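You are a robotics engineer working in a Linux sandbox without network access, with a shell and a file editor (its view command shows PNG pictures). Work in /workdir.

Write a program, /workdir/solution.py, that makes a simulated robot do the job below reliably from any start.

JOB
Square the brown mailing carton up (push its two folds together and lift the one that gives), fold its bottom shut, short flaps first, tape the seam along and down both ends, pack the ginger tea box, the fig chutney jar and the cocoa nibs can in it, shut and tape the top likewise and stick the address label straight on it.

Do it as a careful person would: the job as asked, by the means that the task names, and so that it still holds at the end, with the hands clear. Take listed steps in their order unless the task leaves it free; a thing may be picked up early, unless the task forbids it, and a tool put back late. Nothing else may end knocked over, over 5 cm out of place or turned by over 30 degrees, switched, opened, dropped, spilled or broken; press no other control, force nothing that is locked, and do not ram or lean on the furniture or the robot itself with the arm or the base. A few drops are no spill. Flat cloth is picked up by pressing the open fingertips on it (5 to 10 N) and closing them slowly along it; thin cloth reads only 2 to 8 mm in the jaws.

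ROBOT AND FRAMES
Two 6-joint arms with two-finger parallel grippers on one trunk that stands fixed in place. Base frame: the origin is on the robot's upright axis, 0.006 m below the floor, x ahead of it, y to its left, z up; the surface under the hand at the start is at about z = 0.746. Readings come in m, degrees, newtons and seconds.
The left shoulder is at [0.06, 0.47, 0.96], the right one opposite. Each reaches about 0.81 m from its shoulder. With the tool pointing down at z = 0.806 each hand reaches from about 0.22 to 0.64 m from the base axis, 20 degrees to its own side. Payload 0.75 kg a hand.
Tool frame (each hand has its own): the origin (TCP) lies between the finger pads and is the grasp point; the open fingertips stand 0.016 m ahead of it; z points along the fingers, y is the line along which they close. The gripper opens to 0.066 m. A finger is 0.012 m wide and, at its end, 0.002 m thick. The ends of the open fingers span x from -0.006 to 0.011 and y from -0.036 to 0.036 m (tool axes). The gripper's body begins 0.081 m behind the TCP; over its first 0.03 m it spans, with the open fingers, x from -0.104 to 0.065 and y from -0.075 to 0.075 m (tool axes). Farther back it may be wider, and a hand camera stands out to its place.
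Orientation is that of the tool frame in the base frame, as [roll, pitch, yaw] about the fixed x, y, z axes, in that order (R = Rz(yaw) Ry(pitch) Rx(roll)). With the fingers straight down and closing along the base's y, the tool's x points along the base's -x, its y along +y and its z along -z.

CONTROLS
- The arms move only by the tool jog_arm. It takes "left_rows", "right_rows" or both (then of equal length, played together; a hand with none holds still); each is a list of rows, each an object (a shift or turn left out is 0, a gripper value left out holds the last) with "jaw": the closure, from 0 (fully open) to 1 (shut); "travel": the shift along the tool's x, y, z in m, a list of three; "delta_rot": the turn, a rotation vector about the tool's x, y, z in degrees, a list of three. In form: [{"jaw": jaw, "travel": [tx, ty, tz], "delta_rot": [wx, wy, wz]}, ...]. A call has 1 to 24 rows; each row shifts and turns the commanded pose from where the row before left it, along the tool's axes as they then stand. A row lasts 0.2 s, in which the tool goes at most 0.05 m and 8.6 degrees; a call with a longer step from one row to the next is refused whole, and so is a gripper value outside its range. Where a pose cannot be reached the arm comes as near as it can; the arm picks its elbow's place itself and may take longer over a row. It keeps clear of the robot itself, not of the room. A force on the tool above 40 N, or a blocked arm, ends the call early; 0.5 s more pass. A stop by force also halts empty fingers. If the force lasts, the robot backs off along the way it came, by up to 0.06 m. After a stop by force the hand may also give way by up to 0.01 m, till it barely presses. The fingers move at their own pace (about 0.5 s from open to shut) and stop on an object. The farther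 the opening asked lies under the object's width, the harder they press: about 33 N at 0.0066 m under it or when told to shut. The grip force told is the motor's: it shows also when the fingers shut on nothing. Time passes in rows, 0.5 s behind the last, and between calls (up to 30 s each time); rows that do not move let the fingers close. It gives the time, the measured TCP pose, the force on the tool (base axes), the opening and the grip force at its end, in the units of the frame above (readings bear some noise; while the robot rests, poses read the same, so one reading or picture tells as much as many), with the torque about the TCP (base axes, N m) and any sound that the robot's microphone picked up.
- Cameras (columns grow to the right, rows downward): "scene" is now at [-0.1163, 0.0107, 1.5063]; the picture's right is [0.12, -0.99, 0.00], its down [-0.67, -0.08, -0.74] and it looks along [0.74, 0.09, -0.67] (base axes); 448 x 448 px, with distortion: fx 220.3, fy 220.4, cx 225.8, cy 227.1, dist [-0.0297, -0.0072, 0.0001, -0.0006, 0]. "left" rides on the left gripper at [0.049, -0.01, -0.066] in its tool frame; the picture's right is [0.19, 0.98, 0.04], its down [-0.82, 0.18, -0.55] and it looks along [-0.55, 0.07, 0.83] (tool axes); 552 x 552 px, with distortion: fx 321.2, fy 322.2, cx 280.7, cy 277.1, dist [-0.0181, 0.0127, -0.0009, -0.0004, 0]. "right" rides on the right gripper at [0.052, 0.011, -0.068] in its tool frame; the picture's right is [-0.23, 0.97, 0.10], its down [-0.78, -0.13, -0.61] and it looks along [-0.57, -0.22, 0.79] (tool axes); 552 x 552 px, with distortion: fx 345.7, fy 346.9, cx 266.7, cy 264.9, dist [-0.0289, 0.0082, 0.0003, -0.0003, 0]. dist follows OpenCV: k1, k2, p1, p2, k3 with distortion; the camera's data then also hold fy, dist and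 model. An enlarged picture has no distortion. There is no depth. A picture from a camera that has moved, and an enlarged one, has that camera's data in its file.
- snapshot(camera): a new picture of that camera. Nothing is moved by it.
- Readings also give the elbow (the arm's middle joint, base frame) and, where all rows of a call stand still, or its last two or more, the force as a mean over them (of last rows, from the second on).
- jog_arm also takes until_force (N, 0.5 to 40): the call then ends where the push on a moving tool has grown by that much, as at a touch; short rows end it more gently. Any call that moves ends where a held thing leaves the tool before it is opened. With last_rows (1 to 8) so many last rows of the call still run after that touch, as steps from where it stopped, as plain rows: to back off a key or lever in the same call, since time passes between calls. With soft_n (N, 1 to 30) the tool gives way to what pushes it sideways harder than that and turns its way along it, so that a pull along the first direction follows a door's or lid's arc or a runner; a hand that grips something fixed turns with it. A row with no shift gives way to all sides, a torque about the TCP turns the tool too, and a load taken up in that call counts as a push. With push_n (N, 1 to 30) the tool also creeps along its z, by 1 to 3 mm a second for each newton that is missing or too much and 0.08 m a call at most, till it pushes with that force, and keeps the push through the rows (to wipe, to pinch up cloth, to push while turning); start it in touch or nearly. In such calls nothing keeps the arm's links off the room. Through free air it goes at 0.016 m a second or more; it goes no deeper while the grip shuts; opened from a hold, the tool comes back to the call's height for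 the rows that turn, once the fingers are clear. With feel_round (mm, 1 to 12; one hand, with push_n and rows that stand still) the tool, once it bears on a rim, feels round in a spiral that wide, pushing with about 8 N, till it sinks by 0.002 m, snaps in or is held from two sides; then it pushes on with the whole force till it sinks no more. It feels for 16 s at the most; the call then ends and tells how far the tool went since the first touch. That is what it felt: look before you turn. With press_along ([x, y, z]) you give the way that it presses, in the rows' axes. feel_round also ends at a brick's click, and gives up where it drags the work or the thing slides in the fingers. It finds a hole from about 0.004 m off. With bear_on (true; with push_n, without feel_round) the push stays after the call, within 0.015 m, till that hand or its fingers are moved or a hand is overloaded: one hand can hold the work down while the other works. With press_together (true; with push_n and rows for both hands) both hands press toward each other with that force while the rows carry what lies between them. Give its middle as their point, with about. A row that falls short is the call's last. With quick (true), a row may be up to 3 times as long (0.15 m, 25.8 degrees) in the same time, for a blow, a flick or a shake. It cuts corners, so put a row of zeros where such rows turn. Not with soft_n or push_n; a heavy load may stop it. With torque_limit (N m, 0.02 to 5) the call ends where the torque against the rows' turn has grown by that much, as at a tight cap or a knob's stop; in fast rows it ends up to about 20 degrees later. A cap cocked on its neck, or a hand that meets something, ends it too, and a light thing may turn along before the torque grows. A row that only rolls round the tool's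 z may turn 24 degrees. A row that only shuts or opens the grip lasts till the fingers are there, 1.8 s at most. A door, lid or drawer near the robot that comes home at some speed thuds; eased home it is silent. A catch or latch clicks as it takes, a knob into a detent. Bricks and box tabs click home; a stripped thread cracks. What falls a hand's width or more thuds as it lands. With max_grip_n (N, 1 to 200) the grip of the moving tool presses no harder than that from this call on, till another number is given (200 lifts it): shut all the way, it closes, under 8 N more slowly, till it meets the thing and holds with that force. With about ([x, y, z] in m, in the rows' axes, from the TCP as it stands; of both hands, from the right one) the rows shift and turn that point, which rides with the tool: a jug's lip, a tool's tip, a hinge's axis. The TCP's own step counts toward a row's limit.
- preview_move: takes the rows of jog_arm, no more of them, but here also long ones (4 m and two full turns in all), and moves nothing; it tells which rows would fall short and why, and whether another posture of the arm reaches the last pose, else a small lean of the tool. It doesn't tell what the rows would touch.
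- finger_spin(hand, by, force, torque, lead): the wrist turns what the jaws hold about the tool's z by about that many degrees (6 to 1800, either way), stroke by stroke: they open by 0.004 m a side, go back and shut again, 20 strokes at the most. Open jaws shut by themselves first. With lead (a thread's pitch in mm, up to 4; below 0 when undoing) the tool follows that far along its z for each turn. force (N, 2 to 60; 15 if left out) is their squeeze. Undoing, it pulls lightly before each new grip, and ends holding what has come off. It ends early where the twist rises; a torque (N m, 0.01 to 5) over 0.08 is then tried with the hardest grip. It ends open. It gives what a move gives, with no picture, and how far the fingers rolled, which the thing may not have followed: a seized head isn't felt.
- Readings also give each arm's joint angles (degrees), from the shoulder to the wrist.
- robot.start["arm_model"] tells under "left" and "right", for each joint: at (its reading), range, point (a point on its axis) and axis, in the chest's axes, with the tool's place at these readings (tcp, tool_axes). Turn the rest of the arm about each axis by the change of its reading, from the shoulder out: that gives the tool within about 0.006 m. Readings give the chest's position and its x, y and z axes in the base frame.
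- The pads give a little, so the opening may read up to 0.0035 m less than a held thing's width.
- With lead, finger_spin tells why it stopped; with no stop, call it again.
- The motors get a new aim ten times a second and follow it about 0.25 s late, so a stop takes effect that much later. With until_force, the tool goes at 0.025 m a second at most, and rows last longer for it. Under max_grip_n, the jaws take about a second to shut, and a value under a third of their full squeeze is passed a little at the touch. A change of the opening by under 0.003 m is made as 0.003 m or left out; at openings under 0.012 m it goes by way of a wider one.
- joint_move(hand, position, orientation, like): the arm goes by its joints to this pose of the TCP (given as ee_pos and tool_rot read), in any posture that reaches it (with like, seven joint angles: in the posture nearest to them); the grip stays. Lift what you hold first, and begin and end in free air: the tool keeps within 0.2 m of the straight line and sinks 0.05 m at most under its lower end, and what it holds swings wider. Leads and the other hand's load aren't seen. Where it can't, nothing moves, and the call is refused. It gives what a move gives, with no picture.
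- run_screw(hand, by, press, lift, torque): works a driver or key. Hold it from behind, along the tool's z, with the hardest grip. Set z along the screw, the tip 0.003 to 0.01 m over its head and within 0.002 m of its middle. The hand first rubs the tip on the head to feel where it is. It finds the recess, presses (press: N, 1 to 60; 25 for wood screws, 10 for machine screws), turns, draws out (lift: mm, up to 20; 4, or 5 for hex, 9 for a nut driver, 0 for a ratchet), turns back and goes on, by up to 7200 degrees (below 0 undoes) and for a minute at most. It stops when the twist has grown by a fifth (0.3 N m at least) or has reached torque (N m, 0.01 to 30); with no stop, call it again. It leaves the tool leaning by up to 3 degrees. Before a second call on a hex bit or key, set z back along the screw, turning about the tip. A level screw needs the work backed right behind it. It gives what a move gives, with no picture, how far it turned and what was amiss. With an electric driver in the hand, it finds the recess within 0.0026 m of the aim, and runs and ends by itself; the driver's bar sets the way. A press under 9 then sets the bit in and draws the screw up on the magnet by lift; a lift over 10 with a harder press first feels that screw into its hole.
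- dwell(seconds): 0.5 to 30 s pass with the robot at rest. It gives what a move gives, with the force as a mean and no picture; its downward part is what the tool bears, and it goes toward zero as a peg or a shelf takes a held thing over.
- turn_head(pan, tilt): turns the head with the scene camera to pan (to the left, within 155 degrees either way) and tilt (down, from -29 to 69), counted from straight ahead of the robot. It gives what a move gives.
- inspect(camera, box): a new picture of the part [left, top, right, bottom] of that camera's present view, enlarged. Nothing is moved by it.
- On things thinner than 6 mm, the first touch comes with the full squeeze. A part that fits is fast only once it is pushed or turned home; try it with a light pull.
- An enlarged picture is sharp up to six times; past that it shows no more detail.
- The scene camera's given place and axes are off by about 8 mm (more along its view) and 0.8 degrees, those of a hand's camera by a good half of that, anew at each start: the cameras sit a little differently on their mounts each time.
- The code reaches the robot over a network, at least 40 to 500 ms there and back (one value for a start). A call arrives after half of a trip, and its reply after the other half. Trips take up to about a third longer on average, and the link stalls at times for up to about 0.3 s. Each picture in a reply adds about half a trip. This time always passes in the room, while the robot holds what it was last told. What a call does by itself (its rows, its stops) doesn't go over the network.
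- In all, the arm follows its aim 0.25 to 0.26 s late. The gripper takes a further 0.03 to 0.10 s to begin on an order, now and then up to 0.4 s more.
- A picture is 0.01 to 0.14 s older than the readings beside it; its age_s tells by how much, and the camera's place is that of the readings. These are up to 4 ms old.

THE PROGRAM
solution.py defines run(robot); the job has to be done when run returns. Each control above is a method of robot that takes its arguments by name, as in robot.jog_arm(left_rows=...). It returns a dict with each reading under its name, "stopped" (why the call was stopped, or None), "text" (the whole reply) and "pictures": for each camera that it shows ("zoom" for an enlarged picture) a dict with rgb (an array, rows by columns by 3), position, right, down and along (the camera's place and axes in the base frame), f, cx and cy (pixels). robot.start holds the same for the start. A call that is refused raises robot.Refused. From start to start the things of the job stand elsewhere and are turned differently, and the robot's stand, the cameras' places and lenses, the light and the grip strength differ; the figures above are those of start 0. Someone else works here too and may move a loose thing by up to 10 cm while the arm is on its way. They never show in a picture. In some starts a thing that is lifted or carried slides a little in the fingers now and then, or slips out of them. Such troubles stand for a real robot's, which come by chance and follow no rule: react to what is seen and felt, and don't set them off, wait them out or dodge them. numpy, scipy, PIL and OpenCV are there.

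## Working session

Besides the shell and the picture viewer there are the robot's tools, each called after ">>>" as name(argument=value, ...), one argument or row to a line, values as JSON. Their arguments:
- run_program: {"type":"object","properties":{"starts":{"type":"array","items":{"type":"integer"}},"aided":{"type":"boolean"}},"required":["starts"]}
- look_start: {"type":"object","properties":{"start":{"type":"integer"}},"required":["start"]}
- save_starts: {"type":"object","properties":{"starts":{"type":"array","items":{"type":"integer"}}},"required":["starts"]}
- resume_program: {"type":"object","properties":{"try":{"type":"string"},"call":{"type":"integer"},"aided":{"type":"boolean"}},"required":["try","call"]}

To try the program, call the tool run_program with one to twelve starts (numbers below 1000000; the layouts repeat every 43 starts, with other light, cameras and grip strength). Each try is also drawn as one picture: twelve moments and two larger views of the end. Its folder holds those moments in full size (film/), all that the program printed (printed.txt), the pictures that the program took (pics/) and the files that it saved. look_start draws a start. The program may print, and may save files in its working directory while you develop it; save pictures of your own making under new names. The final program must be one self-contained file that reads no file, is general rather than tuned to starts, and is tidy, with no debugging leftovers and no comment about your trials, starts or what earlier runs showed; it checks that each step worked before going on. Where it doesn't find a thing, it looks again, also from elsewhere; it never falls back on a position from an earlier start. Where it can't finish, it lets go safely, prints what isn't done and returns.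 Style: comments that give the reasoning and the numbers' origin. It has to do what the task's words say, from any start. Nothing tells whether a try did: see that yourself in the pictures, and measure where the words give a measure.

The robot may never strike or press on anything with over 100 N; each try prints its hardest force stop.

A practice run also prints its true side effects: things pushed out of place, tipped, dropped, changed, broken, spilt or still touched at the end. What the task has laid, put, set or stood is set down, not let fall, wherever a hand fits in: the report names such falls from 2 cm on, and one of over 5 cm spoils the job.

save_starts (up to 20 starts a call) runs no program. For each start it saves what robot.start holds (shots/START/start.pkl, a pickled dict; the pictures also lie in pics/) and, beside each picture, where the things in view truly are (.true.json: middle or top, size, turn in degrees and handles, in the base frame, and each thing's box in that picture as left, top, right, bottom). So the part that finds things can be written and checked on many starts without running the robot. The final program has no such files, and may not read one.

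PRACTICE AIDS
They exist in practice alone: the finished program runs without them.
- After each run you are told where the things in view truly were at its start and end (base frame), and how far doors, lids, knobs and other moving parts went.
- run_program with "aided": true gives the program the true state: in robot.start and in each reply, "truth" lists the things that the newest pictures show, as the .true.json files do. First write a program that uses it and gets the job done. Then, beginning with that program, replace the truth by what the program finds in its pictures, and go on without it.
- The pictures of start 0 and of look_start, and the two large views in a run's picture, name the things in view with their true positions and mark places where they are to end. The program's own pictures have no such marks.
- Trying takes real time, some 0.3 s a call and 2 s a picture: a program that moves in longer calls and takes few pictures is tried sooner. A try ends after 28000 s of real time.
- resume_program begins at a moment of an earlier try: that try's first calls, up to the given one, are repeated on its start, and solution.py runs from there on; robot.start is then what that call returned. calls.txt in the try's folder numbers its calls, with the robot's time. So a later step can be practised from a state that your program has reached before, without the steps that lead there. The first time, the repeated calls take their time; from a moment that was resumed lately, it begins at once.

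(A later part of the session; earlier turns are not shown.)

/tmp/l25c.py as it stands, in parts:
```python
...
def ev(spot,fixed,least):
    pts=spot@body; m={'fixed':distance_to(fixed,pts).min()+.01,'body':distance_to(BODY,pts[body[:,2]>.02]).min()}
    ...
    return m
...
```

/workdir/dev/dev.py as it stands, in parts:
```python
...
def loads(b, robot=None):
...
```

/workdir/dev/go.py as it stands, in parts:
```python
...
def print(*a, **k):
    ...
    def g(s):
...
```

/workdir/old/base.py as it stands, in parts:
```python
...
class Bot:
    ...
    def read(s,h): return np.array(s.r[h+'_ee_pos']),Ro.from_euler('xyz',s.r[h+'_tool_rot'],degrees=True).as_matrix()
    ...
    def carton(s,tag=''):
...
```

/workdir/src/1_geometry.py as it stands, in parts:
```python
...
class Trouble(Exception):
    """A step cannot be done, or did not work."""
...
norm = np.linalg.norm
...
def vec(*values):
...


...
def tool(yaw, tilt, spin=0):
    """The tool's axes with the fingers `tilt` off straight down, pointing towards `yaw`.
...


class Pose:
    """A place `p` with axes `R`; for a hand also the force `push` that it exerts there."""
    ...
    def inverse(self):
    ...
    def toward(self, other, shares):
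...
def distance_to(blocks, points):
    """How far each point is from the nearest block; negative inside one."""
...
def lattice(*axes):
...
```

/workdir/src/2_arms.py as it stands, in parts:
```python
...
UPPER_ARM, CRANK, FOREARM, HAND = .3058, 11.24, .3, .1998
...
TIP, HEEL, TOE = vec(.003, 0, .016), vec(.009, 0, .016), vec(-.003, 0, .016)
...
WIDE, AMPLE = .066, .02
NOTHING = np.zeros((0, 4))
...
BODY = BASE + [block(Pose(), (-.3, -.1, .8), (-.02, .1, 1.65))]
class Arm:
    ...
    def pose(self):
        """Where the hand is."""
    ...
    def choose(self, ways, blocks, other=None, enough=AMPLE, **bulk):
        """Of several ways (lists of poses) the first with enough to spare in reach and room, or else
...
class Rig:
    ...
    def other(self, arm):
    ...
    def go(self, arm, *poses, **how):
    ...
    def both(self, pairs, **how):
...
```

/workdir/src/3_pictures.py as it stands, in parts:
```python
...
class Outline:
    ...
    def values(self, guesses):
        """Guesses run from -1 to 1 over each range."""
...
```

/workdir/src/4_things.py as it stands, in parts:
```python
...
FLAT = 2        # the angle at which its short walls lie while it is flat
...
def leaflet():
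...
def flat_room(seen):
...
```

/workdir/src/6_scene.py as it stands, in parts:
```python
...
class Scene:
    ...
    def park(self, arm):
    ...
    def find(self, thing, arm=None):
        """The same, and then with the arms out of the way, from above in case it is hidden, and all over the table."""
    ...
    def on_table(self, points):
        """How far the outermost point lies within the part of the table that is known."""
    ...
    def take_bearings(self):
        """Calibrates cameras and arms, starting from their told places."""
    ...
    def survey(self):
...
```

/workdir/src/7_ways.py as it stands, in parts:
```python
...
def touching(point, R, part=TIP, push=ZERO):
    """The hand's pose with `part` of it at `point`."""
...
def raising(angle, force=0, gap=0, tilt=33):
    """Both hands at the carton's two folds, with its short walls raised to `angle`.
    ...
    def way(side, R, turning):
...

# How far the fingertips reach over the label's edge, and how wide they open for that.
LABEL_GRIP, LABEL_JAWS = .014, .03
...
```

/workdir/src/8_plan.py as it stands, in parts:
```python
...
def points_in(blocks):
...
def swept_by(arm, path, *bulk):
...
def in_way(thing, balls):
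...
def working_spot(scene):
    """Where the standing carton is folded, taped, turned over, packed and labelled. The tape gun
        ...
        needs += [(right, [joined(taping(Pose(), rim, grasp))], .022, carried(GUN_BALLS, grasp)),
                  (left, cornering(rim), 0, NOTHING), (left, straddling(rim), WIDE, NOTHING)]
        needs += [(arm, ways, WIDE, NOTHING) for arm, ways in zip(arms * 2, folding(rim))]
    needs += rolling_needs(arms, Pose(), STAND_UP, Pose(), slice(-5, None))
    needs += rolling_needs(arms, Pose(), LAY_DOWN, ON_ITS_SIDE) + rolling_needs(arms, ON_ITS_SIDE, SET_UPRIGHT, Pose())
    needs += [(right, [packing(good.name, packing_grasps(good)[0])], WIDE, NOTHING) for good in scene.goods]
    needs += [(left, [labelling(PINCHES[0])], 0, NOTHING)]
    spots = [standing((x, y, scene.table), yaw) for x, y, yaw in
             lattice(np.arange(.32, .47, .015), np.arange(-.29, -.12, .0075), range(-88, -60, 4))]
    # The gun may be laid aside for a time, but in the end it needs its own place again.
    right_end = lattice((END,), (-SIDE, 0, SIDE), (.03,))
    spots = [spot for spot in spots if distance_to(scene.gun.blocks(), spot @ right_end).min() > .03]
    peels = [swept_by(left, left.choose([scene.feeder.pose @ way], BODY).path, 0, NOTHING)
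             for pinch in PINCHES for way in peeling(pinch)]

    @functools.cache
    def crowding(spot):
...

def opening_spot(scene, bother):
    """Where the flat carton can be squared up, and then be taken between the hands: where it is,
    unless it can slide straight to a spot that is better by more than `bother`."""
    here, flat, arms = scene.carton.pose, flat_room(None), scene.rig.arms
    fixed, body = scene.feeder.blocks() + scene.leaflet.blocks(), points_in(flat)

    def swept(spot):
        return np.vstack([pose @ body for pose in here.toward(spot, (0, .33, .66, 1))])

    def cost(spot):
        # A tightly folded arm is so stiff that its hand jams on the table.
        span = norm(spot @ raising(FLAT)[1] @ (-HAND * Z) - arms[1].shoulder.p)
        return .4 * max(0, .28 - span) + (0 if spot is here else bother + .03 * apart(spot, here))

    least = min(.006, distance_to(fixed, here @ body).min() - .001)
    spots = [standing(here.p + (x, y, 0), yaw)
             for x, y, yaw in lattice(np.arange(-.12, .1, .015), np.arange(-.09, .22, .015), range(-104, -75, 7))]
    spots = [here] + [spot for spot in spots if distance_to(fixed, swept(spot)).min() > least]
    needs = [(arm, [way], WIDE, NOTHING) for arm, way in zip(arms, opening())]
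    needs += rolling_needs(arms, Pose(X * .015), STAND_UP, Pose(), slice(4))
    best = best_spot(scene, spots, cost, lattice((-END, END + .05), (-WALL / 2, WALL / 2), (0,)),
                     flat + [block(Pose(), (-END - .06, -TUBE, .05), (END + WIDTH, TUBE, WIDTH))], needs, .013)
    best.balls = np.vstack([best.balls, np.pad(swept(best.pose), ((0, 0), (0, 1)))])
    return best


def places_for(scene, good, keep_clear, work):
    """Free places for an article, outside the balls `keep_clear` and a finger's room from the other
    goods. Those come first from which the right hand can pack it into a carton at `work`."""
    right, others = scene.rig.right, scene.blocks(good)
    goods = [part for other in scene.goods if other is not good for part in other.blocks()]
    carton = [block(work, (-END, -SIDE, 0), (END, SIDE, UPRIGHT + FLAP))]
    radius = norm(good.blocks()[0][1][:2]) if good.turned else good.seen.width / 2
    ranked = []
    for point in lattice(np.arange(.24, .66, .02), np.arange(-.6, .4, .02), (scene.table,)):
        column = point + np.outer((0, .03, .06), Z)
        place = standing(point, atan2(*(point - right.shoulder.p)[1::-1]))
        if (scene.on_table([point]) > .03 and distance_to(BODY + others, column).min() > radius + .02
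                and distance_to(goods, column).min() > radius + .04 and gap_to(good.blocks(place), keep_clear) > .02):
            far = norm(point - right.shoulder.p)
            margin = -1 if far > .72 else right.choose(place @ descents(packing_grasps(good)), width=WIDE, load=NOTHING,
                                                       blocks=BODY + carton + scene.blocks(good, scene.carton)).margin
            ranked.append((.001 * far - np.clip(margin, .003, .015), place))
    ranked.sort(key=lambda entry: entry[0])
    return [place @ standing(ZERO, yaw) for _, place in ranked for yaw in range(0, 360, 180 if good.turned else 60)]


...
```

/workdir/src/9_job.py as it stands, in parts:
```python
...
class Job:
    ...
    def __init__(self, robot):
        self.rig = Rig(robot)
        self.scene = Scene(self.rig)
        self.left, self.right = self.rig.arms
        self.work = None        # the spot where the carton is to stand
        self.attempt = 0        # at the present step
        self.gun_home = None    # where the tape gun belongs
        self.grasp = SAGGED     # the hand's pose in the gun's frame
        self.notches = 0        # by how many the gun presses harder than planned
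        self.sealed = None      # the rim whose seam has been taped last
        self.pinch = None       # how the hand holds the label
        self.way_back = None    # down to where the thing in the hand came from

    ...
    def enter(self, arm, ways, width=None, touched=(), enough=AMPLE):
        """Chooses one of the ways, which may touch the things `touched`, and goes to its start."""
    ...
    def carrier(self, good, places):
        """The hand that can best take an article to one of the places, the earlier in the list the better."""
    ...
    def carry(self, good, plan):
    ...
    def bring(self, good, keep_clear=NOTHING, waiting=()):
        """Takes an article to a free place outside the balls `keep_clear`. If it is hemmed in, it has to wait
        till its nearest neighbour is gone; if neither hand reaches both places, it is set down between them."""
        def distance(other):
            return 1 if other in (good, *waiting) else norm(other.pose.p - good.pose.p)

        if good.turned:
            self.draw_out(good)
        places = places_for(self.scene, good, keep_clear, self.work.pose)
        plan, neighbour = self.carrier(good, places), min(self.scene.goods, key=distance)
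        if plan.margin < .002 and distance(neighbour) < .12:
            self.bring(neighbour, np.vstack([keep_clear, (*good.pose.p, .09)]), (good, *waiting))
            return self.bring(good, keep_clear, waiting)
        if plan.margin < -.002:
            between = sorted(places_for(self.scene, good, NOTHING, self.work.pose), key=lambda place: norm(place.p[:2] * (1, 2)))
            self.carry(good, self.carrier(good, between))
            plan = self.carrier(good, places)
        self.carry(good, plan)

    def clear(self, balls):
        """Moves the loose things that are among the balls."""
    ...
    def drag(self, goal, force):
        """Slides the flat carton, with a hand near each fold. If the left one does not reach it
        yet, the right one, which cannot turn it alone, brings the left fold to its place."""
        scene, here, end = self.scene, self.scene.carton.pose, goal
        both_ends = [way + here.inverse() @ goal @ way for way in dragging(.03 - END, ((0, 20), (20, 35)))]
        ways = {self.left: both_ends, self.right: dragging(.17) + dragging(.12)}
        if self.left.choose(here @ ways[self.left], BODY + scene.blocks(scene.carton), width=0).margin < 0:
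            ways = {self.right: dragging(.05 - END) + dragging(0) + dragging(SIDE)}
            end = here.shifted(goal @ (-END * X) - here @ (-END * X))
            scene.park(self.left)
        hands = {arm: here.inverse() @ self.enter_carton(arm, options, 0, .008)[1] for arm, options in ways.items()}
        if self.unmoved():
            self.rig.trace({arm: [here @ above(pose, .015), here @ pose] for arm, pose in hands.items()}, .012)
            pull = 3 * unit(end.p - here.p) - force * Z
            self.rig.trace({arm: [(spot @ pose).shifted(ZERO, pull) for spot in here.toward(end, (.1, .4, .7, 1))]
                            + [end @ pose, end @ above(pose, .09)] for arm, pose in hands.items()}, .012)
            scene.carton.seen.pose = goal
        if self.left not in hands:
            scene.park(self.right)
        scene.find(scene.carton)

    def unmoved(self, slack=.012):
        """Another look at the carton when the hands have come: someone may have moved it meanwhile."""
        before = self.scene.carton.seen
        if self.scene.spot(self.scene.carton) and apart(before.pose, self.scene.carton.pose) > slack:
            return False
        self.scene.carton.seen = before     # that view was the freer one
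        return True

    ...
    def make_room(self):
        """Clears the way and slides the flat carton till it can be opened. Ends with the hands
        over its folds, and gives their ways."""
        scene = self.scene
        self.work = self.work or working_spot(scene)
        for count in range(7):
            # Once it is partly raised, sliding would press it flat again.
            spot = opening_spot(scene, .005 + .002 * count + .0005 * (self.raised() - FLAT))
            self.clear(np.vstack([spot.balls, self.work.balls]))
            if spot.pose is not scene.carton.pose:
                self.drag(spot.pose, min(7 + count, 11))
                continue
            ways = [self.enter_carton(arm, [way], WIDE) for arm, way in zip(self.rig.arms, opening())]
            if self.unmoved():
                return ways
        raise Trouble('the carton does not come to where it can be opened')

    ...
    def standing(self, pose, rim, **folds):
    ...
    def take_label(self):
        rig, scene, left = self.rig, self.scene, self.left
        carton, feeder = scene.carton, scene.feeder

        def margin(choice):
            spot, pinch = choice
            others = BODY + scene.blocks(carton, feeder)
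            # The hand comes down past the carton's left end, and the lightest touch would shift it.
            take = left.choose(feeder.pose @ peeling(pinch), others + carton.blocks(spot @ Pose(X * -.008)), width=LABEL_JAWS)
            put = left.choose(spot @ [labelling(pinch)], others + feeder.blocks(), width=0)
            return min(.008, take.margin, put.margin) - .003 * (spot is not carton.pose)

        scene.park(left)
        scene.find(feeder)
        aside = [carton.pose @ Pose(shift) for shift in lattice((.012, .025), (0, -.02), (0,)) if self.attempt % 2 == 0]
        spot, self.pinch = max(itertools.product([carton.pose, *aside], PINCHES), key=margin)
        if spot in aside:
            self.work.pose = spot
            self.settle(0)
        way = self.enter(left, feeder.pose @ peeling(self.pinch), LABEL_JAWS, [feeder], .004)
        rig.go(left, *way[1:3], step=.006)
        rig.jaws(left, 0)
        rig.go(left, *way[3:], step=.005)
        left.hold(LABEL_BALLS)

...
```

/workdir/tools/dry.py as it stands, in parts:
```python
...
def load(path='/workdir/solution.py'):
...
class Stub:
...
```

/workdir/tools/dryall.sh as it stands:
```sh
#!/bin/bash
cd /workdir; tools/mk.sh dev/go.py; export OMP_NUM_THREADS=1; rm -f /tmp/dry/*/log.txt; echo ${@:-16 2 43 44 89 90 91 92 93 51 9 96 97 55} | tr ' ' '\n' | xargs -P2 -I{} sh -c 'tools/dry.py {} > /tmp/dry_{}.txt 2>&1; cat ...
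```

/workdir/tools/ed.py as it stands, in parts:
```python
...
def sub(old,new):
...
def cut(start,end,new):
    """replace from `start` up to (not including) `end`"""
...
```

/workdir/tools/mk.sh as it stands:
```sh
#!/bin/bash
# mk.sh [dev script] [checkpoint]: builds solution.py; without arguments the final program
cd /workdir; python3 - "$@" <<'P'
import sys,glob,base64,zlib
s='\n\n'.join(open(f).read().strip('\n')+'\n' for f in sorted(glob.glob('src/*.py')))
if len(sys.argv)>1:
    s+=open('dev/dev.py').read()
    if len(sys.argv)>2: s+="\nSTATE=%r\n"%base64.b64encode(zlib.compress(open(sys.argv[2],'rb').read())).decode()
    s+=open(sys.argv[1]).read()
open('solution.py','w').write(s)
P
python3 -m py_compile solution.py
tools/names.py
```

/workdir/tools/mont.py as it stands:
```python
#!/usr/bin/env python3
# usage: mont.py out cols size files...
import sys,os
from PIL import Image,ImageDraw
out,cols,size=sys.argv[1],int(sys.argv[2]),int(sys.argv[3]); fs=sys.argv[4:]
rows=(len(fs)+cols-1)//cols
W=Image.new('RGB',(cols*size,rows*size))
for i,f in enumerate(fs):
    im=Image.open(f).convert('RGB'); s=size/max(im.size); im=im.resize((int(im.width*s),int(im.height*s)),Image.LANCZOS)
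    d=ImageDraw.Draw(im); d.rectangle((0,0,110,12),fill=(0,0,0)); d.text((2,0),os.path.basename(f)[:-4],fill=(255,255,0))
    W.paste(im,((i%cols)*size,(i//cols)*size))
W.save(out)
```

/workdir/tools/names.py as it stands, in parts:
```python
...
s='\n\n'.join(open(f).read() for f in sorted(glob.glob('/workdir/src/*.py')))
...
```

```bash
cd /workdir; cat > /tmp/e.py <<'E'
exec(open('/workdir/tools/ed.py').read())
sub('''            between = sorted(places_for(self.scene, good, NOTHING, self.work.pose), key=lambda place: norm(place.p[:2] * (1, 2)))
            self.carry(good, self.carrier(good, between))
''','''            between = places_for(self.scene, good, NOTHING, self.work.pose)
            self.carry(good, self.carrier(good, sorted(between, key=lambda place: norm(place.p[:2] - (.34, 0)))))
''')
sub("((0, 20), (20, 35)))]","((0, 20), (20, 35), (20, 48)))]")
sub("lattice(np.arange(.32, .47, .015), np.arange(-.29","lattice(np.arange(.305, .47, .015), np.arange(-.29")
sub('''# How far the fingertips reach over the label's edge''','''def shoving(distance):
    """In the feeder's frame: ways for both open fingertips to slide it along its x, low enough not to tip it."""
    ahead = np.sign(distance)
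    return [[touching((ahead * (way - .059), 0, z), tool(90 - 90 * ahead, tilt), TOE, ahead * push * X) for way, z, push in (
        (-.025, .13, 0), (-.015, .03, 0), (0, .03, 3), (abs(distance), .03, 3),
        (abs(distance) - .015, .03, 0), (abs(distance) - .025, .13, 0))] for tilt in (25, 15, 40)]


# How far the fingertips reach over the label's edge''')
sub('''        self.gun_home = None    # where the tape gun belongs
''','''        self.gun_home = None    # where the tape gun belongs
        self.feeder_home = None
''')
sub('''        self.work = self.work or working_spot(scene)
''','''        if not self.work:
            self.feeder_home, self.work = scene.feeder.pose, plan_work(scene)
        self.shove_feeder(self.work.feeder)
''')
sub('''    def unmoved(self, slack''','''    def shove_feeder(self, goal):
        scene, feeder = self.scene, self.scene.feeder
        for _ in range(4):
            distance = (feeder.pose.inverse() @ goal.p)[0]
            if abs(distance) < .02:
                return
            ways, blocks = feeder.pose @ shoving(distance), BODY + scene.blocks(feeder, *scene.goods)
            arm, choice = max([(arm, arm.choose(ways, blocks, width=WIDE)) for arm in self.rig.arms], key=lambda both: both[1].margin)
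            path = [(*pose.p, .08) for pose in feeder.pose.toward(goal, (.5, 1))]
            self.clear(np.vstack([swept_by(arm, choice.path, WIDE), path, self.work.balls]))
            scene.park(self.rig.other(arm))
            self.rig.go(arm, *self.enter(arm, [choice.way], WIDE, [feeder])[1:], step=.008)
            scene.park(arm)
            feeder.seen.pose @= Pose(X * distance)
            scene.find(feeder)
        raise Trouble('the label feeder does not slide')

    def unmoved(self, slack''')
sub('''        scene.find(feeder)
        aside =''','''        scene.find(feeder)
        if self.work.feeder is not self.feeder_home:
            self.shove_feeder(self.feeder_home @ Pose(X * -.015))       # a little short, as the carton stands close by
        aside =''')
sub('''def places_for(scene''','''def plan_work(scene):
    """The working spot, and where the feeder is to stand meanwhile: aside, if there is no room otherwise."""
    trial = copy.copy(scene)
    trial.feeder = copy.deepcopy(scene.feeder)
    for trial.feeder.seen.pose in [scene.feeder.pose] + scene.feeder.pose @ [Pose(-way * X) for way in (.06, .11, .16)]:
        with contextlib.suppress(Trouble):
            opening_spot(trial, .005)
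            return SimpleNamespace(**vars(working_spot(trial)), feeder=trial.feeder.pose)
    raise Trouble('there is no room on the table to work on the carton')


def places_for(scene''')
E
python /tmp/e.py; tools/mk.sh dev/go.py; cat > /tmp/l25e.py <<'E'
exec(open('/workdir/tools/lab.py').read())
job=loads(pickle.load(open('/tmp/job25.pkl','rb')),None); s=job.scene
s.top=cv2.convexHull(np.float32([(0.2,.27),(.6,.17),(.7,-1),(0.15,-.85)]))
F=s.feeder.pose
for d in (.06,.09,.12,.15):
  s.feeder.seen.pose=F@Pose(-d*X); print(d,s.feeder.pose.p,s.on_table([s.feeder.pose.p]),[round(a.choose(F@shoving(-d),BODY+s.leaflet.blocks(),width=WIDE).margin,3) for a in job.rig.arms])
  for f in (working_spot,lambda s:opening_spot(s,.005)):
    try: r=f(s); print('   ',r.pose.p,r.pose.yaw,r.margin,[g.name for g in s.goods+[s.gun] if in_way(g,r.balls)])
    except Trouble as e: print(e)
E
time python /tmp/l25e.py
```

```text
long 1910 134
0.06 [0.4495 0.0151 0.7505] 0.1631067536036073 [np.float64(-0.141), 0.02]
    [ 0.32   -0.2375  0.7505] -80.0 0.003003068543311798 ['ginger tea box', 'cocoa nibs can', 'fig chutney jar']
there is no spot with room enough to work on the carton
0.09 [0.4588 0.0436 0.7505] 0.1514401961721284 [np.float64(-0.141), 0.02]
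    [ 0.32   -0.2375  0.7505] -80.0 0.003918828746797498 ['ginger tea box', 'cocoa nibs can', 'fig chutney jar']
there is no spot with room enough to work on the carton
0.12 [0.4681 0.0721 0.7505] 0.12694577928630582 [np.float64(-0.141), 0.02]
    [ 0.32   -0.2375  0.7505] -80.0 0.003918828746797498 ['ginger tea box', 'cocoa nibs can', 'fig chutney jar']
there is no spot with room enough to work on the carton
0.15 [0.4774 0.1007 0.7505] 0.09701754025698213 [np.float64(-0.141), 0.02]
    [ 0.32   -0.2375  0.7505] -80.0 0.003918828746797498 ['ginger tea box', 'cocoa nibs can', 'fig chutney jar']
there is no spot with room enough to work on the carton
real	0m25.726s
user	0m25.880s
sys	0m0.048s
```

```bash
cd /workdir; sed -i '/^for df,dl/,$d' /tmp/l25c.py; cat >> /tmp/l25c.py <<'E'
here=s.carton.pose; flat=points_in(flat_room(None))
for d in (.09,.12,.15,.18):
    fixed=s.feeder.blocks(F@Pose(-d*X))+s.leaflet.blocks(); out=[]
    for x,y,yaw in lattice(np.arange(.29,.36,.0075),np.arange(-.25,-.05,.015),range(-104,-70,4)):
        sp=standing((x,y,s.table),yaw); m=ev(sp,fixed,-.006)
        out.append((min(m.values()),x,y,yaw,m,sp))
    for b in sorted(out,key=lambda b:-b[0])[:4]:
        print(d,np.round(b[:4],3),{k:round(v*1000) for k,v in b[4].items() if v<.01},'swept %.3f'%distance_to(fixed,np.vstack([p@flat for p in here.toward(b[5],(0,.33,.66,1))])).min(), 'span %.3f'%norm(b[5] @ raising(FLAT)[1] @ (-HAND * Z) - arms[1].shoulder.p))
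E
python /tmp/l25c.py
```

```text
0.09 [ -0.004   0.312  -0.25  -92.   ] {'fixed': -4, 'body': -4, 'oL': 9} swept -0.014 span 0.288
0.09 [ -0.004   0.312  -0.235 -92.   ] {'fixed': 1, 'body': -4, 'oL': -2} swept -0.009 span 0.280
0.09 [ -0.006   0.312  -0.22  -88.   ] {'fixed': -6, 'body': -1, 'oL': 1} swept -0.016 span 0.296
0.09 [ -0.006   0.328  -0.22  -92.   ] {'fixed': -6} swept -0.016 span 0.285
0.12 [  0.      0.335  -0.22  -96.   ] {'fixed': 0, 'body': 1, 'oL': 3} swept -0.010 span 0.268
0.12 [ -0.     0.32  -0.22 -92.  ] {'fixed': 0, 'body': 3, 'oL': 8} swept -0.010 span 0.279
0.12 [ -0.001   0.312  -0.19  -88.   ] {'fixed': 3, 'body': -1, 'oL': 4} swept -0.007 span 0.284
0.12 [ -0.001   0.312  -0.205 -88.   ] {'fixed': -1, 'body': -1} swept -0.011 span 0.289
0.15 [  0.004   0.32   -0.16  -88.   ] {'fixed': 5, 'body': 7, 'oL': 4} swept -0.005 span 0.282
0.15 [  0.003   0.32   -0.19  -92.   ] {'fixed': 6, 'body': 3} swept -0.004 span 0.266
0.15 [  0.003   0.32   -0.175 -92.   ] {'fixed': 9, 'body': 3, 'oL': 4} swept -0.001 span 0.261
0.15 [  0.003   0.32   -0.205 -92.   ] {'fixed': 3, 'body': 3} swept -0.007 span 0.272
0.18 [  0.008   0.328  -0.16  -92.   ] {'fixed': 8} swept -0.002 span 0.264
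0.18 [  0.007   0.32   -0.145 -88.   ] {'fixed': 8, 'body': 7} swept -0.002 span 0.279
0.18 [  0.007   0.32   -0.13  -88.   ] {'body': 7, 'oL': 10} swept 0.001 span 0.276
0.18 [  0.006   0.342  -0.175 -96.   ] {'fixed': 6, 'body': 8} swept -0.004 span 0.256
```

```bash
cd /workdir; cat > /tmp/e.py <<'E'
exec(open('/workdir/tools/ed.py').read())
cut('''    trial = copy.copy(scene)''','''    raise Trouble('there is no room on the table''','''    trial, home = copy.copy(scene), scene.feeder.pose
    trial.feeder = copy.deepcopy(scene.feeder)
    for place in [home, home @ Pose(X * -.085), home @ Pose(X * -.17)]:
        trial.feeder.seen.pose = place
        with contextlib.suppress(Trouble):
            if place is home or scene.on_table([place.p]) > .03:
                opening_spot(trial, .005)
                return SimpleNamespace(**vars(working_spot(trial)), feeder=place)
''')
sub('''def opening_spot(scene, bother):''','''def sliding(here, goal):
    """The flat carton's way. It turns late, as it may start out close along something."""
    shares = vec(.1, .4, .7, .87, 1)
    return [Pose(along.p, turned.R) for along, turned in zip(here.toward(goal, shares), here.toward(goal, shares ** 3))]


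def opening_spot(scene, bother):''')
sub("for pose in here.toward(spot, (0, .33, .66, 1))])","for pose in sliding(here, spot)])")
sub("for spot in here.toward(end, (.1, .4, .7, 1))]","for spot in sliding(here, end)]")
sub("lattice(np.arange(-.12, .1, .015), np.arange(-.09, .22, .015)","lattice(np.arange(-.12, .1, .01), np.arange(-.09, .22, .015)")
sub('''            arm, choice = max([(arm, arm.choose(ways, blocks, width=WIDE)) for arm in self.rig.arms], key=lambda both: both[1].margin)
''','''            arm = self.left if distance > 0 else self.right
            choice = arm.choose(ways, blocks, width=WIDE)
''')
E
python /tmp/e.py; tools/mk.sh dev/go.py; sed -i 's/(.06,.09,.12,.15)/(.085,.17)/' /tmp/l25e.py; echo 'print([round(job.left.choose([s.feeder.pose@w],BODY+s.leaflet.blocks(),width=WIDE).margin,3) for w in shoving(.155)])' >> /tmp/l25e.py; time python /tmp/l25e.py
```

```text
0.085 [0.4573 0.0388 0.7505] 0.15338461082071944 [np.float64(-0.141), 0.02]
    [ 0.32   -0.2375  0.7505] -80.0 0.003918828746797498 ['ginger tea box', 'cocoa nibs can', 'fig chutney jar']
there is no spot with room enough to work on the carton
0.17 [0.4835 0.1197 0.7505] 0.0770653857228496 [np.float64(-0.141), 0.02]
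    [ 0.32   -0.2375  0.7505] -80.0 0.003918828746797498 ['ginger tea box', 'cocoa nibs can', 'fig chutney jar']
    [ 0.313  -0.15    0.7505] -90.0 0.005499999999999949 ['ginger tea box', 'cocoa nibs can', 'fig chutney jar']
[0.02, 0.02, 0.02]
real	0m15.210s
user	0m15.370s
sys	0m0.032s
```

```bash
cd /workdir; time tools/dryall.sh 16 97 9 92; cat > /tmp/t.py <<'E'
exec(open('/workdir/tools/lab.py').read())
import os; os.chdir('/tmp/dry')
G=dry.load()
for st in ('16','97'):
    R=dry.Stub(G,st); j=G['Job'](R); t=time.time(); j.scene.take_bearings(); print(j.scene.leaflet.seen.quality,j.scene.carton.seen.quality); j.scene.survey(); s=j.scene
    print(st,s.table,[(t.name[:4],t.pose.p.round(3),round(t.seen.quality,2)) for t in (s.leaflet,s.carton,s.gun,s.feeder,*s.goods)],time.time()-t)
E
python /tmp/t.py
```

```text
== dry 97: 356 calls, 42 pics, sim 973 s, cpu 24 s
== dry 16: 334 calls, 42 pics, sim 950 s, cpu 25 s
== dry 92: 365 calls, 40 pics, sim 950 s, cpu 20 s
== dry 9: 368 calls, 47 pics, sim 1014 s, cpu 24 s
real	0m49.664s
user	1m33.471s
sys	0m0.644s
Traceback (most recent call last):
  File "/tmp/t.py", line 5, in <module>
    R=dry.Stub(G,st); j=G['Job'](R); t=time.time(); j.scene.take_bearings(); print(j.scene.leaflet.seen.quality,j.scene.carton.seen.quality); j.scene.survey(); s=j.scene
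                                                    ~~~~~~~~~~~~~~~~~~~~~^^
  File "/workdir/solution.py", line 1166, in take_bearings
    self.park(arm)
    ~~~~~~~~~^^^^^
  File "/workdir/solution.py", line 1026, in park
    self.travel(arm, arm.solve([Pose(PARKS[arm.side], tool(0, 0))], 1)[0][0])
    ~~~~~~~~~~~^^^^^^^^^^^^^^^^^^^^^^^^^^^^^^^^^^^^^^^^^^^^^^^^^^^^^^^^^^^^^^
  File "/workdir/solution.py", line 1023, in travel
    self.rig.travel(arm, posture, [top, *BODY, *self.blocks(*but)], width)
    ~~~~~~~~~~~~~~~^^^^^^^^^^^^^^^^^^^^^^^^^^^^^^^^^^^^^^^^^^^^^^^^^^^^^^^
  File "/workdir/solution.py", line 490, in travel
    self.play({arm: [(q, ZERO) for q in path]}, width)
    ~~~~~~~~~^^^^^^^^^^^^^^^^^^^^^^^^^^^^^^^^^^^^^^^^^
  File "/workdir/solution.py", line 2327, in _logged_play
    for arm in paths: LOG.append((s.robot.n, arm.side, arm.motors, arm.read, arm.slide, arm.push, arm.q - arm.offset, arm.weight, s.robot.last.get(arm.side + '_force')))
                                  ^^^^^^^^^
AttributeError: 'Stub' object has no attribute 'n'
```

```bash
cd /workdir; tools/mk.sh; python /tmp/t.py; tools/mk.sh dev/go.py
```

```text
0.8925189573739397 0.8418809252842847
16 0.7375746218521878 [('leaf', array([ 0.606, -0.222,  0.738]), np.float64(0.93)), ('cart', array([ 0.442, -0.133,  0.738]), np.float64(0.9)), ('tape', array([ 0.43 , -0.572,  0.767]), np.float64(0.8)), ('labe', array([0.564, 0.143, 0.738]), np.float64(0.91)), ('ging', array([0.275, 0.129, 0.738]), np.float64(0.88)), ('coco', array([0.343, 0.207, 0.738]), np.float64(0.97)), ('fig ', array([0.413, 0.119, 0.738]), np.float64(0.94))] 26.26920461654663
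0.8173490351799763 0.8421044916224977
97 0.7332606726755153 [('leaf', array([ 0.611, -0.237,  0.733]), np.float64(0.94)), ('cart', array([ 0.439, -0.245,  0.733]), np.float64(0.87)), ('tape', array([ 0.471, -0.566,  0.762]), np.float64(0.82)), ('labe', array([0.468, 0.073, 0.733]), np.float64(0.84)), ('ging', array([0.228, 0.115, 0.733]), np.float64(0.85)), ('coco', array([0.31 , 0.106, 0.733]), np.float64(0.87)), ('fig ', array([0.327, 0.011, 0.733]), np.float64(0.94))] 24.397212743759155
```

>>> run_program(
  starts=[25,22],
  aided=true,
)

```text
start 25: the program ran to its end; ended at 583 s after 261 calls; force stops 3, the hardest at 40 N; side effects: none; picture: runs/116_start25/film.png
truly, at the start (base frame, m): brown mailing carton middle [0.276, -0.325, 0.747], turned -104.0 degrees; ginger tea box middle [0.218, -0.007, 0.777], turned -91.0 degrees; brown mailing carton inside top [0.233, -0.314, 0.823], turned -104.0 degrees; fig chutney jar middle [0.271, -0.036, 0.778], turned -108.0 degrees; cocoa nibs can middle [0.319, 0.062, 0.784], turned -81.0 degrees; address label middle [0.406, -0.034, 0.82], turned -107.0 degrees; label feeder middle [0.431, -0.042, 0.782], turned -107.0 degrees; carton leaflet middle [0.526, -0.43, 0.878], turned -115.0 degrees; brown mailing carton left bottom flap middle [0.203, -0.27, 0.753], turned to 0.0 degrees (shut 90.0, open 0.0); brown mailing carton left wall middle [0.285, -0.291, 0.753], turned to 2.0 degrees (shut 90.0, open 0.0); brown mailing carton left top flap middle [0.367, -0.312, 0.753], turned to 0.0 degrees (shut 90.0, open 0.0); brown mailing carton front top flap middle [0.362, -0.347, 0.747], turned to 0.0 degrees (shut 90.0, open 0.0); brown mailing carton back top flap middle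 [0.325, -0.492, 0.756], turned to 0.0 degrees (shut 90.0, open 0.0); brown mailing carton back wall middle [0.239, -0.47, 0.756], turned to 178.0 degrees (shut 90.0, open 0.0); brown mailing carton back bottom flap middle [0.153, -0.448, 0.756], turned to 0.0 degrees (shut 90.0, open 0.0)
truly, at the end (base frame, m): brown mailing carton middle [0.246, -0.09, 0.747], turned -146.0 degrees; ginger tea box middle [0.359, 0.203, 0.777], turned 67.0 degrees; brown mailing carton inside top [0.221, -0.053, 0.823], turned -146.0 degrees; fig chutney jar middle [0.557, -0.048, 0.778], turned -7.0 degrees; cocoa nibs can middle [0.516, -0.147, 0.784], turned -45.0 degrees; address label middle [0.454, 0.117, 0.82], turned -108.0 degrees; red tape gun middle [0.139, -0.701, 0.774], turned -12.0 degrees; carton leaflet middle [0.526, -0.43, 0.878], turned -115.0 degrees
truly, parts that move: brown mailing carton left bottom flap turns from 90 (shut) to 0 (open) degrees: 0 at the start, 0 to 0 on the way, 0 at the end; brown mailing carton left wall turns from 90 (shut) to 0 (open) degrees: 2 at the start, 2 to 2 on the way, 2 at the end; brown mailing carton left top flap turns from 90 (shut) to 0 (open) degrees: 0 at the start, 0 to 0 on the way, 0 at the end; brown mailing carton front top flap turns from 90 (shut) to 0 (open) degrees: 0 at the start, 0 to 0 on the way, 0 at the end; brown mailing carton back top flap turns from 90 (shut) to 0 (open) degrees: 0 at the start, 0 to 0 on the way, 0 at the end; brown mailing carton back wall turns from 90 (shut) to 0 (open) degrees: 178 at the start, 178 to 178 on the way, 178 at the end; brown mailing carton back bottom flap turns from 90 (shut) to 0 (open) degrees: 0 at the start, -0.1 to 0 on the way, -0.1 at the end; brown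 mailing carton front bottom flap turns from 90 (shut) to 0 (open) degrees: 0 at the start, 0 to 0 on the way, 0 at the end
TROUBLE n=151 square_up make_room shove_feeder trace _logged_play play: a move was stopped: stopped in row 24 (right hand): the force on the tool passed its limit at 40 N (the readings are from after the stop); the commanded pose is now the measured one
Trying again, as a move was stopped: stopped in row 24 (right hand): the force on the tool passed its limit at 40 N (the readings are from after the stop); the commanded pose is now the measured one.
TROUBLE n=163 square_up make_room shove_feeder trace _logged_play play: a move was stopped: stopped in row 11 (right hand): the force on the tool passed its limit at 40 N (the readings are from after the stop); the commanded pose is now the measured one
Trying again, as a move was stopped: stopped in row 11 (right hand): the force on the tool passed its limit at 40 N (the readings are from after the stop); the commanded pose is now the measured one.
TROUBLE n=177 square_up make_room shove_feeder trace _logged_play play: a move was stopped: stopped in row 14 (right hand): the force on the tool passed its limit at 40 N (the readings are from after the stop); the commanded pose is now the measured one
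Trying again, as a move was stopped: stopped in row 14 (right hand): the force on the tool passed its limit at 40 N (the readings are from after the stop); the commanded pose is now the measured one.
TROUBLE n=229 square_up make_room drag find: the carton is not to be seen as it should be
Trying again, as the carton is not to be seen as it should be.
TROUBLE n=261 square_up find: the carton is not to be seen as it should be
Stopped in 1 square the carton up

start 22: the program ran to its end; ended at 1049 s after 438 calls; force stops 0; side effects: none; picture: runs/116_start22/film.png
truly, at the start (base frame, m): brown mailing carton middle [0.49, -0.336, 0.751], turned -107.0 degrees; ginger tea box middle [0.338, 0.0, 0.779], turned -108.0 degrees; brown mailing carton inside top [0.447, -0.323, 0.827], turned -107.0 degrees; fig chutney jar middle [0.468, -0.124, 0.782], turned -79.0 degrees; cocoa nibs can middle [0.479, -0.034, 0.787], turned -83.0 degrees; address label middle [0.596, -0.018, 0.824], turned -117.0 degrees; brown mailing carton front bottom flap middle [0.405, -0.311, 0.751], turned to 0.0 degrees (shut 90.0, open 0.0); brown mailing carton left bottom flap middle [0.419, -0.278, 0.757], turned to 0.0 degrees (shut 90.0, open 0.0); brown mailing carton back bottom flap middle [0.362, -0.455, 0.76], turned to 0.0 degrees (shut 90.0, open 0.0); brown mailing carton left wall middle [0.5, -0.303, 0.757], turned to 2.0 degrees (shut 90.0, open 0.0); brown mailing carton back wall middle [0.447, -0.48, 0.76], turned to 178.0 degrees (shut 90.0, open 0.0); brown mailing carton left top flap middle [0.581, -0.327, 0.757], turned to 0.0 degrees (shut 90.0, open 0.0); brown mailing carton front top flap middle [0.575, -0.362, 0.751], turned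 to 0.0 degrees (shut 90.0, open 0.0); brown mailing carton back top flap middle [0.532, -0.505, 0.76], turned to 0.0 degrees (shut 90.0, open 0.0)
truly, at the end (base frame, m): brown mailing carton middle [0.423, -0.19, 0.801], turned -74.0 degrees; address label middle [0.334, -0.218, 0.854], turned -163.0 degrees; red tape gun middle [0.416, -0.72, 0.778], turned 35.0 degrees; brown mailing carton right top flap middle [0.369, -0.284, 0.848], turned to 89.9 degrees (shut 90.0, open 0.0)
truly, parts that move: brown mailing carton front bottom flap turns from 90 (shut) to 0 (open) degrees: 0 at the start, 0 to 90.3 on the way, 90 at the end; brown mailing carton left bottom flap turns from 90 (shut) to 0 (open) degrees: 0 at the start, 0 to 95.9 on the way, 89.7 at the end; brown mailing carton back bottom flap turns from 90 (shut) to 0 (open) degrees: 0 at the start, 0 to 90.3 on the way, 90 at the end; brown mailing carton left wall turns from 90 (shut) to 0 (open) degrees: 2 at the start, 2 to 134.6 on the way, 89 at the end; brown mailing carton back wall turns from 90 (shut) to 0 (open) degrees: 178 at the start, 45.4 to 178 on the way, 91 at the end; brown mailing carton left top flap turns from 90 (shut) to 0 (open) degrees: 0 at the start, 0 to 90.9 on the way, 89.9 at the end; brown mailing carton front top flap turns from 90 (shut) to 0 (open) degrees: 0 at the start, -0.3 to 90.3 on the way, 90.2 at the end; brown mailing carton back top flap turns from 90 (shut) to 0 (open) degrees: 0 at the start, -0.2 to 90.4 on the way, 90.2 at the end
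The end
```

```bash
cd /workdir; grep -v "^Trying\|TXT" runs/116_start25/log.txt | sed -n 1,95p | cut -c1-150
```

```text
== -1 calibrate the arms n=0 t=0
  8 look leaflet q0.67 (0.456 -0.388 -25) moved [17 -6]  err [14  3] -0 
  12 look flat_carton q0.77 (0.279 -0.314 -105) moved [0 0] 
        true tilt 0 yaw -104.0 mid [ 0.258 -0.397  0.752] bbf=0 btf=0 bw=178
  13 look flat_carton q0.78 (0.279 -0.314 -105) moved [1 6] 
        true tilt 0 yaw -104.0 mid [ 0.258 -0.397  0.752] bbf=0 btf=0 bw=178
  14 look flat_carton q0.42 (0.442 0.272 -105) moved [16  0] 
        true tilt 0 yaw -104.0 mid [ 0.258 -0.397  0.752] bbf=0 btf=0 bw=178
== 0 find the things n=57 t=145
  59 look leaflet q0.93 (0.444 -0.387 -25) moved [0 1]  err [2 4] -0 
  63 look flat_carton q0.86 (0.279 -0.323 -104) moved [0 0] 
        true tilt 0 yaw -104.0 mid [ 0.258 -0.397  0.752] bbf=0 btf=0 bw=178
  64 look tape_gun q0.47 (0.192 -0.212 166) moved [ 6 -2]  err [ 53 489] -2 
  65 look tape_gun q0.21 (0.350 -0.570 65) moved [-16 -10]  err [211 131] 77 
  66 look tape_gun q0.32 (0.224 -0.039 79) moved [ 6 19]  err [ 85 662] -89 
  68 look tape_gun(hand) q0.27 (0.046 -0.287 33) moved [-139  -77]  err [-93 414] 45 
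  71 look tape_gun(hand) q0.38 (0.347 -0.647 -101) moved [-19 -87]  err [208  54] -89 
  74 look tape_gun(hand) q0.29 (0.267 0.031 -149) moved [48 89]  err [128 732] 43 
  77 look tape_gun(hand) q0.72 (0.140 -0.700 -12) moved [ 0 20]  err [1 1] 0 
  79 look feeder q0.87 (0.432 -0.040 -107) moved [0 0]  err [1 2] -0 
  80 look tea_box q0.94 (0.223 -0.006 -90) moved [-1  0] length=0.0797 width=0.0451 height=0.0562 err [5 1] 1 [0.079, 0.045, 0.065]
  81 look can q0.96 (0.319 0.063 -90) moved [-1 -1] width=0.0542 height=0.0748 err [0 1] -0 [0.054, 0.054, 0.077]
  82 look jar q0.75 (0.272 -0.034 -90) moved [0 0] width=0.0528 height=0.064 err [1 2] 0 [0.052, 0.052, 0.066]
== 1 square the carton up n=83 t=197
  84 look flat_carton q0.86 (0.279 -0.323 -104) moved [0 0] 
        true tilt 0 yaw -104.0 mid [ 0.258 -0.397  0.752] bbf=0 btf=0 bw=178
  spot (0.309 -0.128 -90) 0.001 ['gin', 'coc', 'fig'] 0s
  spot (0.320 -0.230 -80) 0.004 ['gin', 'coc', 'fig'] 5s
  88 look can(hand) q0.97 (0.320 0.064 -90) moved [1 1] width=0.0565 height=0.0748 err [1 2] -0 [0.054, 0.054, 0.077]
  90 look can(hand) q0.94 (0.320 0.064 -90) moved [0 0] width=0.057 height=0.0739 err [1 2] -0 [0.054, 0.054, 0.077]
  91 grip right off [ 1 -2 -2] width 52.9
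  93 enter right 0.008 #0 [36. 30. 76. -0. 64.  0.] ['carry', 'put_down']
  98 look can(hand) q0.98 (0.518 -0.144 36) moved [-2 -4] width=0.0564 height=0.0747 err [2 3] 0 [0.054, 0.054, 0.077]
  101 look tea_box(hand) q0.80 (0.218 -0.006 -90) moved [-5  0] length=0.078 width=0.0463 height=0.064 err [0 1] 1 [0.079, 0.045, 0.065]
  107 look tea_box(hand) q0.52 (0.242 0.039 -98) moved [-11 -20] length=0.078 width=0.0467 height=0.0561 err [ 5 15] 2 [0.079, 0.045, 0.065]
  108 look tea_box q0.94 (0.238 0.025 -100) moved [-15 -33] length=0.0784 width=0.0449 height=0.0635 err [1 1] 0 [0.079, 0.045, 0.065]
  109 look tea_box q0.95 (0.242 0.025 -101) moved [4 0] length=0.0792 width=0.0452 height=0.056 err [5 1] -1 [0.079, 0.045, 0.065]
  112 look tea_box(hand) q0.92 (0.240 0.025 -100) moved [-2  0] length=0.0818 width=0.0466 height=0.0573 err [3 1] -0 [0.079, 0.045, 0.065]
  119 look tea_box(hand) q0.95 (0.287 0.082 -101) moved [ 1 -1] length=0.081 width=0.0461 height=0.0588 err [3 2] -1 [0.079, 0.045, 0.065]
  122 look tea_box(hand) q0.97 (0.285 0.081 -100) moved [-2 -1] length=0.0789 width=0.0457 height=0.0633 err [1 1] -0 [0.079, 0.045, 0.065]
  124 look tea_box(hand) q0.97 (0.285 0.081 -100) moved [0 0] length=0.0789 width=0.0453 height=0.064 err [1 1] -0 [0.079, 0.045, 0.065]
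  125 grip left off [-3  2  2] width 44.4
  133 look tea_box(hand) q0.95 (0.359 0.205 67) moved [-1  5] length=0.0792 width=0.0456 height=0.0629 err [0 2] -0 [0.079, 0.045, 0.065]
  137 look jar(hand) q0.94 (0.272 -0.033 -90) moved [-1  1] width=0.0521 height=0.0659 err [0 3] 0 [0.052, 0.052, 0.066]
  139 look jar(hand) q0.92 (0.272 -0.034 -90) moved [ 1 -1] width=0.0527 height=0.0647 err [0 2] 0 [0.052, 0.052, 0.066]
  140 grip right off [ 1  0 -2] width 43.8
  142 enter right 0.011 #18 [41. 39. 65. -0. 52.  0.] ['carry', 'put_down']
  148 look jar(hand) q0.94 (0.555 -0.046 41) moved [-5 -6] width=0.0523 height=0.0654 err [-2  2] 0 [0.052, 0.052, 0.066]
TROUBLE n=151 square_up make_room shove_feeder trace _logged_play play: a move was stopped: stopped in row 24 (right hand): the force on the tool pass
  159 look flat_carton q0.86 (0.279 -0.323 -104) moved [0 0] 
        true tilt 0 yaw -104.0 mid [ 0.258 -0.397  0.752] bbf=0 btf=0 bw=178
TROUBLE n=163 square_up make_room shove_feeder trace _logged_play play: a move was stopped: stopped in row 11 (right hand): the force on the tool pass
  173 look flat_carton q0.86 (0.279 -0.323 -104) moved [0 0] 
        true tilt 0 yaw -104.0 mid [ 0.258 -0.397  0.752] bbf=0 btf=0 bw=178
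TROUBLE n=177 square_up make_room shove_feeder trace _logged_play play: a move was stopped: stopped in row 14 (right hand): the force on the tool pass
  187 look flat_carton q0.86 (0.279 -0.323 -104) moved [0 0] 
        true tilt 0 yaw -104.0 mid [ 0.258 -0.397  0.752] bbf=0 btf=0 bw=178
  195 look feeder q0.87 (0.478 0.110 -108) moved [ -4 -12]  err [0 1] -0 
  spot (0.309 -0.113 -90) 0.001 [] 0s
  198 look flat_carton q0.84 (0.279 -0.323 -104) moved [0 0] 
        true tilt 0 yaw -104.0 mid [ 0.258 -0.397  0.752] bbf=0 btf=0 bw=178 ftf=0 lbf=0 ltf=0 lw=2
  204 look flat_carton q0.19 (0.322 -0.098 -87) moved [13 15] 
        true tilt 0 yaw -146.0 mid [ 0.184 -0.132  0.752] 
  205 look flat_carton q0.27 (0.316 -0.047 -54) moved [ 7 66] 
        true tilt 0 yaw -146.0 mid [ 0.184 -0.132  0.752] 
  206 look flat_carton q0.25 (0.316 -0.043 -51) moved [1 5] 
        true tilt 0 yaw -146.0 mid [ 0.184 -0.132  0.752] 
  209 look flat_carton q0.18 (0.322 -0.100 -87) moved [13 13] 
        true tilt 0 yaw -146.0 mid [ 0.184 -0.132  0.752] 
  210 look flat_carton q0.26 (0.317 -0.043 -51) moved [ 8 71] 
        true tilt 0 yaw -146.0 mid [ 0.184 -0.132  0.752] 
  211 look flat_carton q0.25 (0.320 -0.026 -49) moved [ 3 17] 
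        true tilt 0 yaw -146.0 mid [ 0.184 -0.132  0.752] 
  215 look flat_carton q0.33 (0.666 -0.765 -112) moved [ 2 11] 
        true tilt 0 yaw -146.0 mid [ 0.184 -0.132  0.752] 
  216 look flat_carton q0.47 (0.593 0.078 -108) moved [ 0 -1] 
        true tilt 0 yaw -146.0 mid [ 0.184 -0.132  0.752] 
  217 look flat_carton q0.26 (0.675 -0.056 -103) moved [ 18 -17] 
        true tilt 0 yaw -146.0 mid [ 0.184 -0.132  0.752] 
  219 look flat_carton(hand) q0.40 (0.755 -0.903 -64) moved [  91 -128] 
        true tilt 0 yaw -146.0 mid [ 0.184 -0.132  0.752] 
  222 look flat_carton(hand) q0.40 (0.584 0.085 -106) moved [-10   6] 
        true tilt 0 yaw -146.0 mid [ 0.184 -0.132  0.752] ftf=0 lbf=0 ltf=0 lw=2
  225 look flat_carton(hand) q0.36 (0.697 0.053 -107) moved [40 92] 
        true tilt 0 yaw -146.0 mid [ 0.184 -0.132  0.752] ftf=0 lbf=0 ltf=0 lw=2
  228 look flat_carton(hand) q0.36 (0.156 -0.668 -92) moved [16 52] 
        true tilt 0 yaw -146.0 mid [ 0.184 -0.132  0.752] 
TROUBLE n=229 square_up make_room drag find: the carton is not to be seen as it should be
  236 look flat_carton q0.18 (0.320 -0.133 -85) moved [ 11 -20] 
        true tilt 0 yaw -146.0 mid [ 0.184 -0.132  0.752] 
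  237 look flat_carton q0.28 (0.287 -0.162 -52) moved [-22 -49] 
        true tilt 0 yaw -146.0 mid [ 0.184 -0.132  0.752] 
  238 look flat_carton q0.31 (0.289 -0.150 -45) moved [ 2 13] 
        true tilt 0 yaw -146.0 mid [ 0.184 -0.132  0.752] 
  241 look flat_carton q0.19 (0.321 -0.096 -83) moved [12 18] 
```

```bash
cd /workdir; cat tools/lb.py; tools/lb.py 116_start25 149 152 r;  tools/lb.py 116_start25 162 163 r; tools/lb.py 116_start25 188 193 r; tools/lb.py 116_start25 196 203 r; tools/lb.py 116_start25 196 203 l
```

```text
#!/usr/bin/env python3
# lb.py run first last [side]: the hands' logged places in the base frame
import sys,glob; sys.path.insert(0,'/workdir/tools')
from lab import *
R='/workdir/runs/'+sys.argv[1]; job,n,T,k=loads(open(sorted(glob.glob(R+'/ck01*.pkl'))[0],'rb').read(),None)
for n,side,motors,read,slide,push,q,w,force in pickle.load(open(R+'/log.pkl','rb')):
    a=getattr(job,side); q=q+a.offset
    if int(sys.argv[2])<=n<=int(sys.argv[3]) and side.startswith(''.join(sys.argv[4:])): print(n,side[0],np.round(read).astype(int),np.round(1000*(a.pose_at(q)@TIP)).astype(int),'off',np.round(1000*(a.pose_at(read+a.offset)@TIP-a.pose_at(q)@TIP)).astype(int),'P',np.round(push).astype(int),'F',np.round(force).astype(int))
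150 r [ 35  17 113  54  28 -83] [ 405 -124  870] off [ 1  0 -1] P [0 0 0] F [11  8 -5]
151 r [ 40  40  98  65  21 -92] [436 -59 758] off [0 0 0] P [0 0 0] F [ 5  5 -2]
152 r [ 39  30 101  54  25 -81] [432 -71 813] off [ 5 -1 11] P [0 0 0] F [10 10 -8]
163 r [ 45  51  77  43  25 -65] [458  11 747] off [0 0 0] P [0 0 0] F [11 13 -4]
189 r [ 36  16 113  55  28 -84] [ 405 -124  870] off [0 1 1] P [0 0 0] F [1 1 4]
192 r [ 47  41  72  28  35 -46] [456  38 870] off [ 1 -1 -3] P [0 0 0] F [-2  0 -7]
197 r [ 40   6 125  -1  50  52] [ 299 -266  842] off [ 1 -2 -2] P [0 0 0] F [1 1 5]
199 r [ 40  19 129  -1  33  53] [ 299 -266  752] off [-2 -1  0] P [ 0  0 -6] F [ 0 -1 24]
201 r [60 32 83 -1 66 72] [303 -53 842] off [-2  1  0] P [0 0 0] F [-1 -1 -7]
203 r [-44 -18 106  -1  93 -45] [ 247 -650 1064] off [ 1  0 -1] P [0 0 0] F [ 8 -7  5]
196 l [ -1 -22 112   1  90  -1] [ 297  470 1044] off [ 1 -1 -1] P [0 0 0] F [ 9 -1  4]
```

```bash
cd /workdir; tools/mont.py /tmp/m.png 3 448 runs/116_start25/fit195_feeder.jpg runs/116_start25/fit198_flat_carton.jpg runs/116_start25/fit205_flat_carton.jpg
```

```text
(no output)
```

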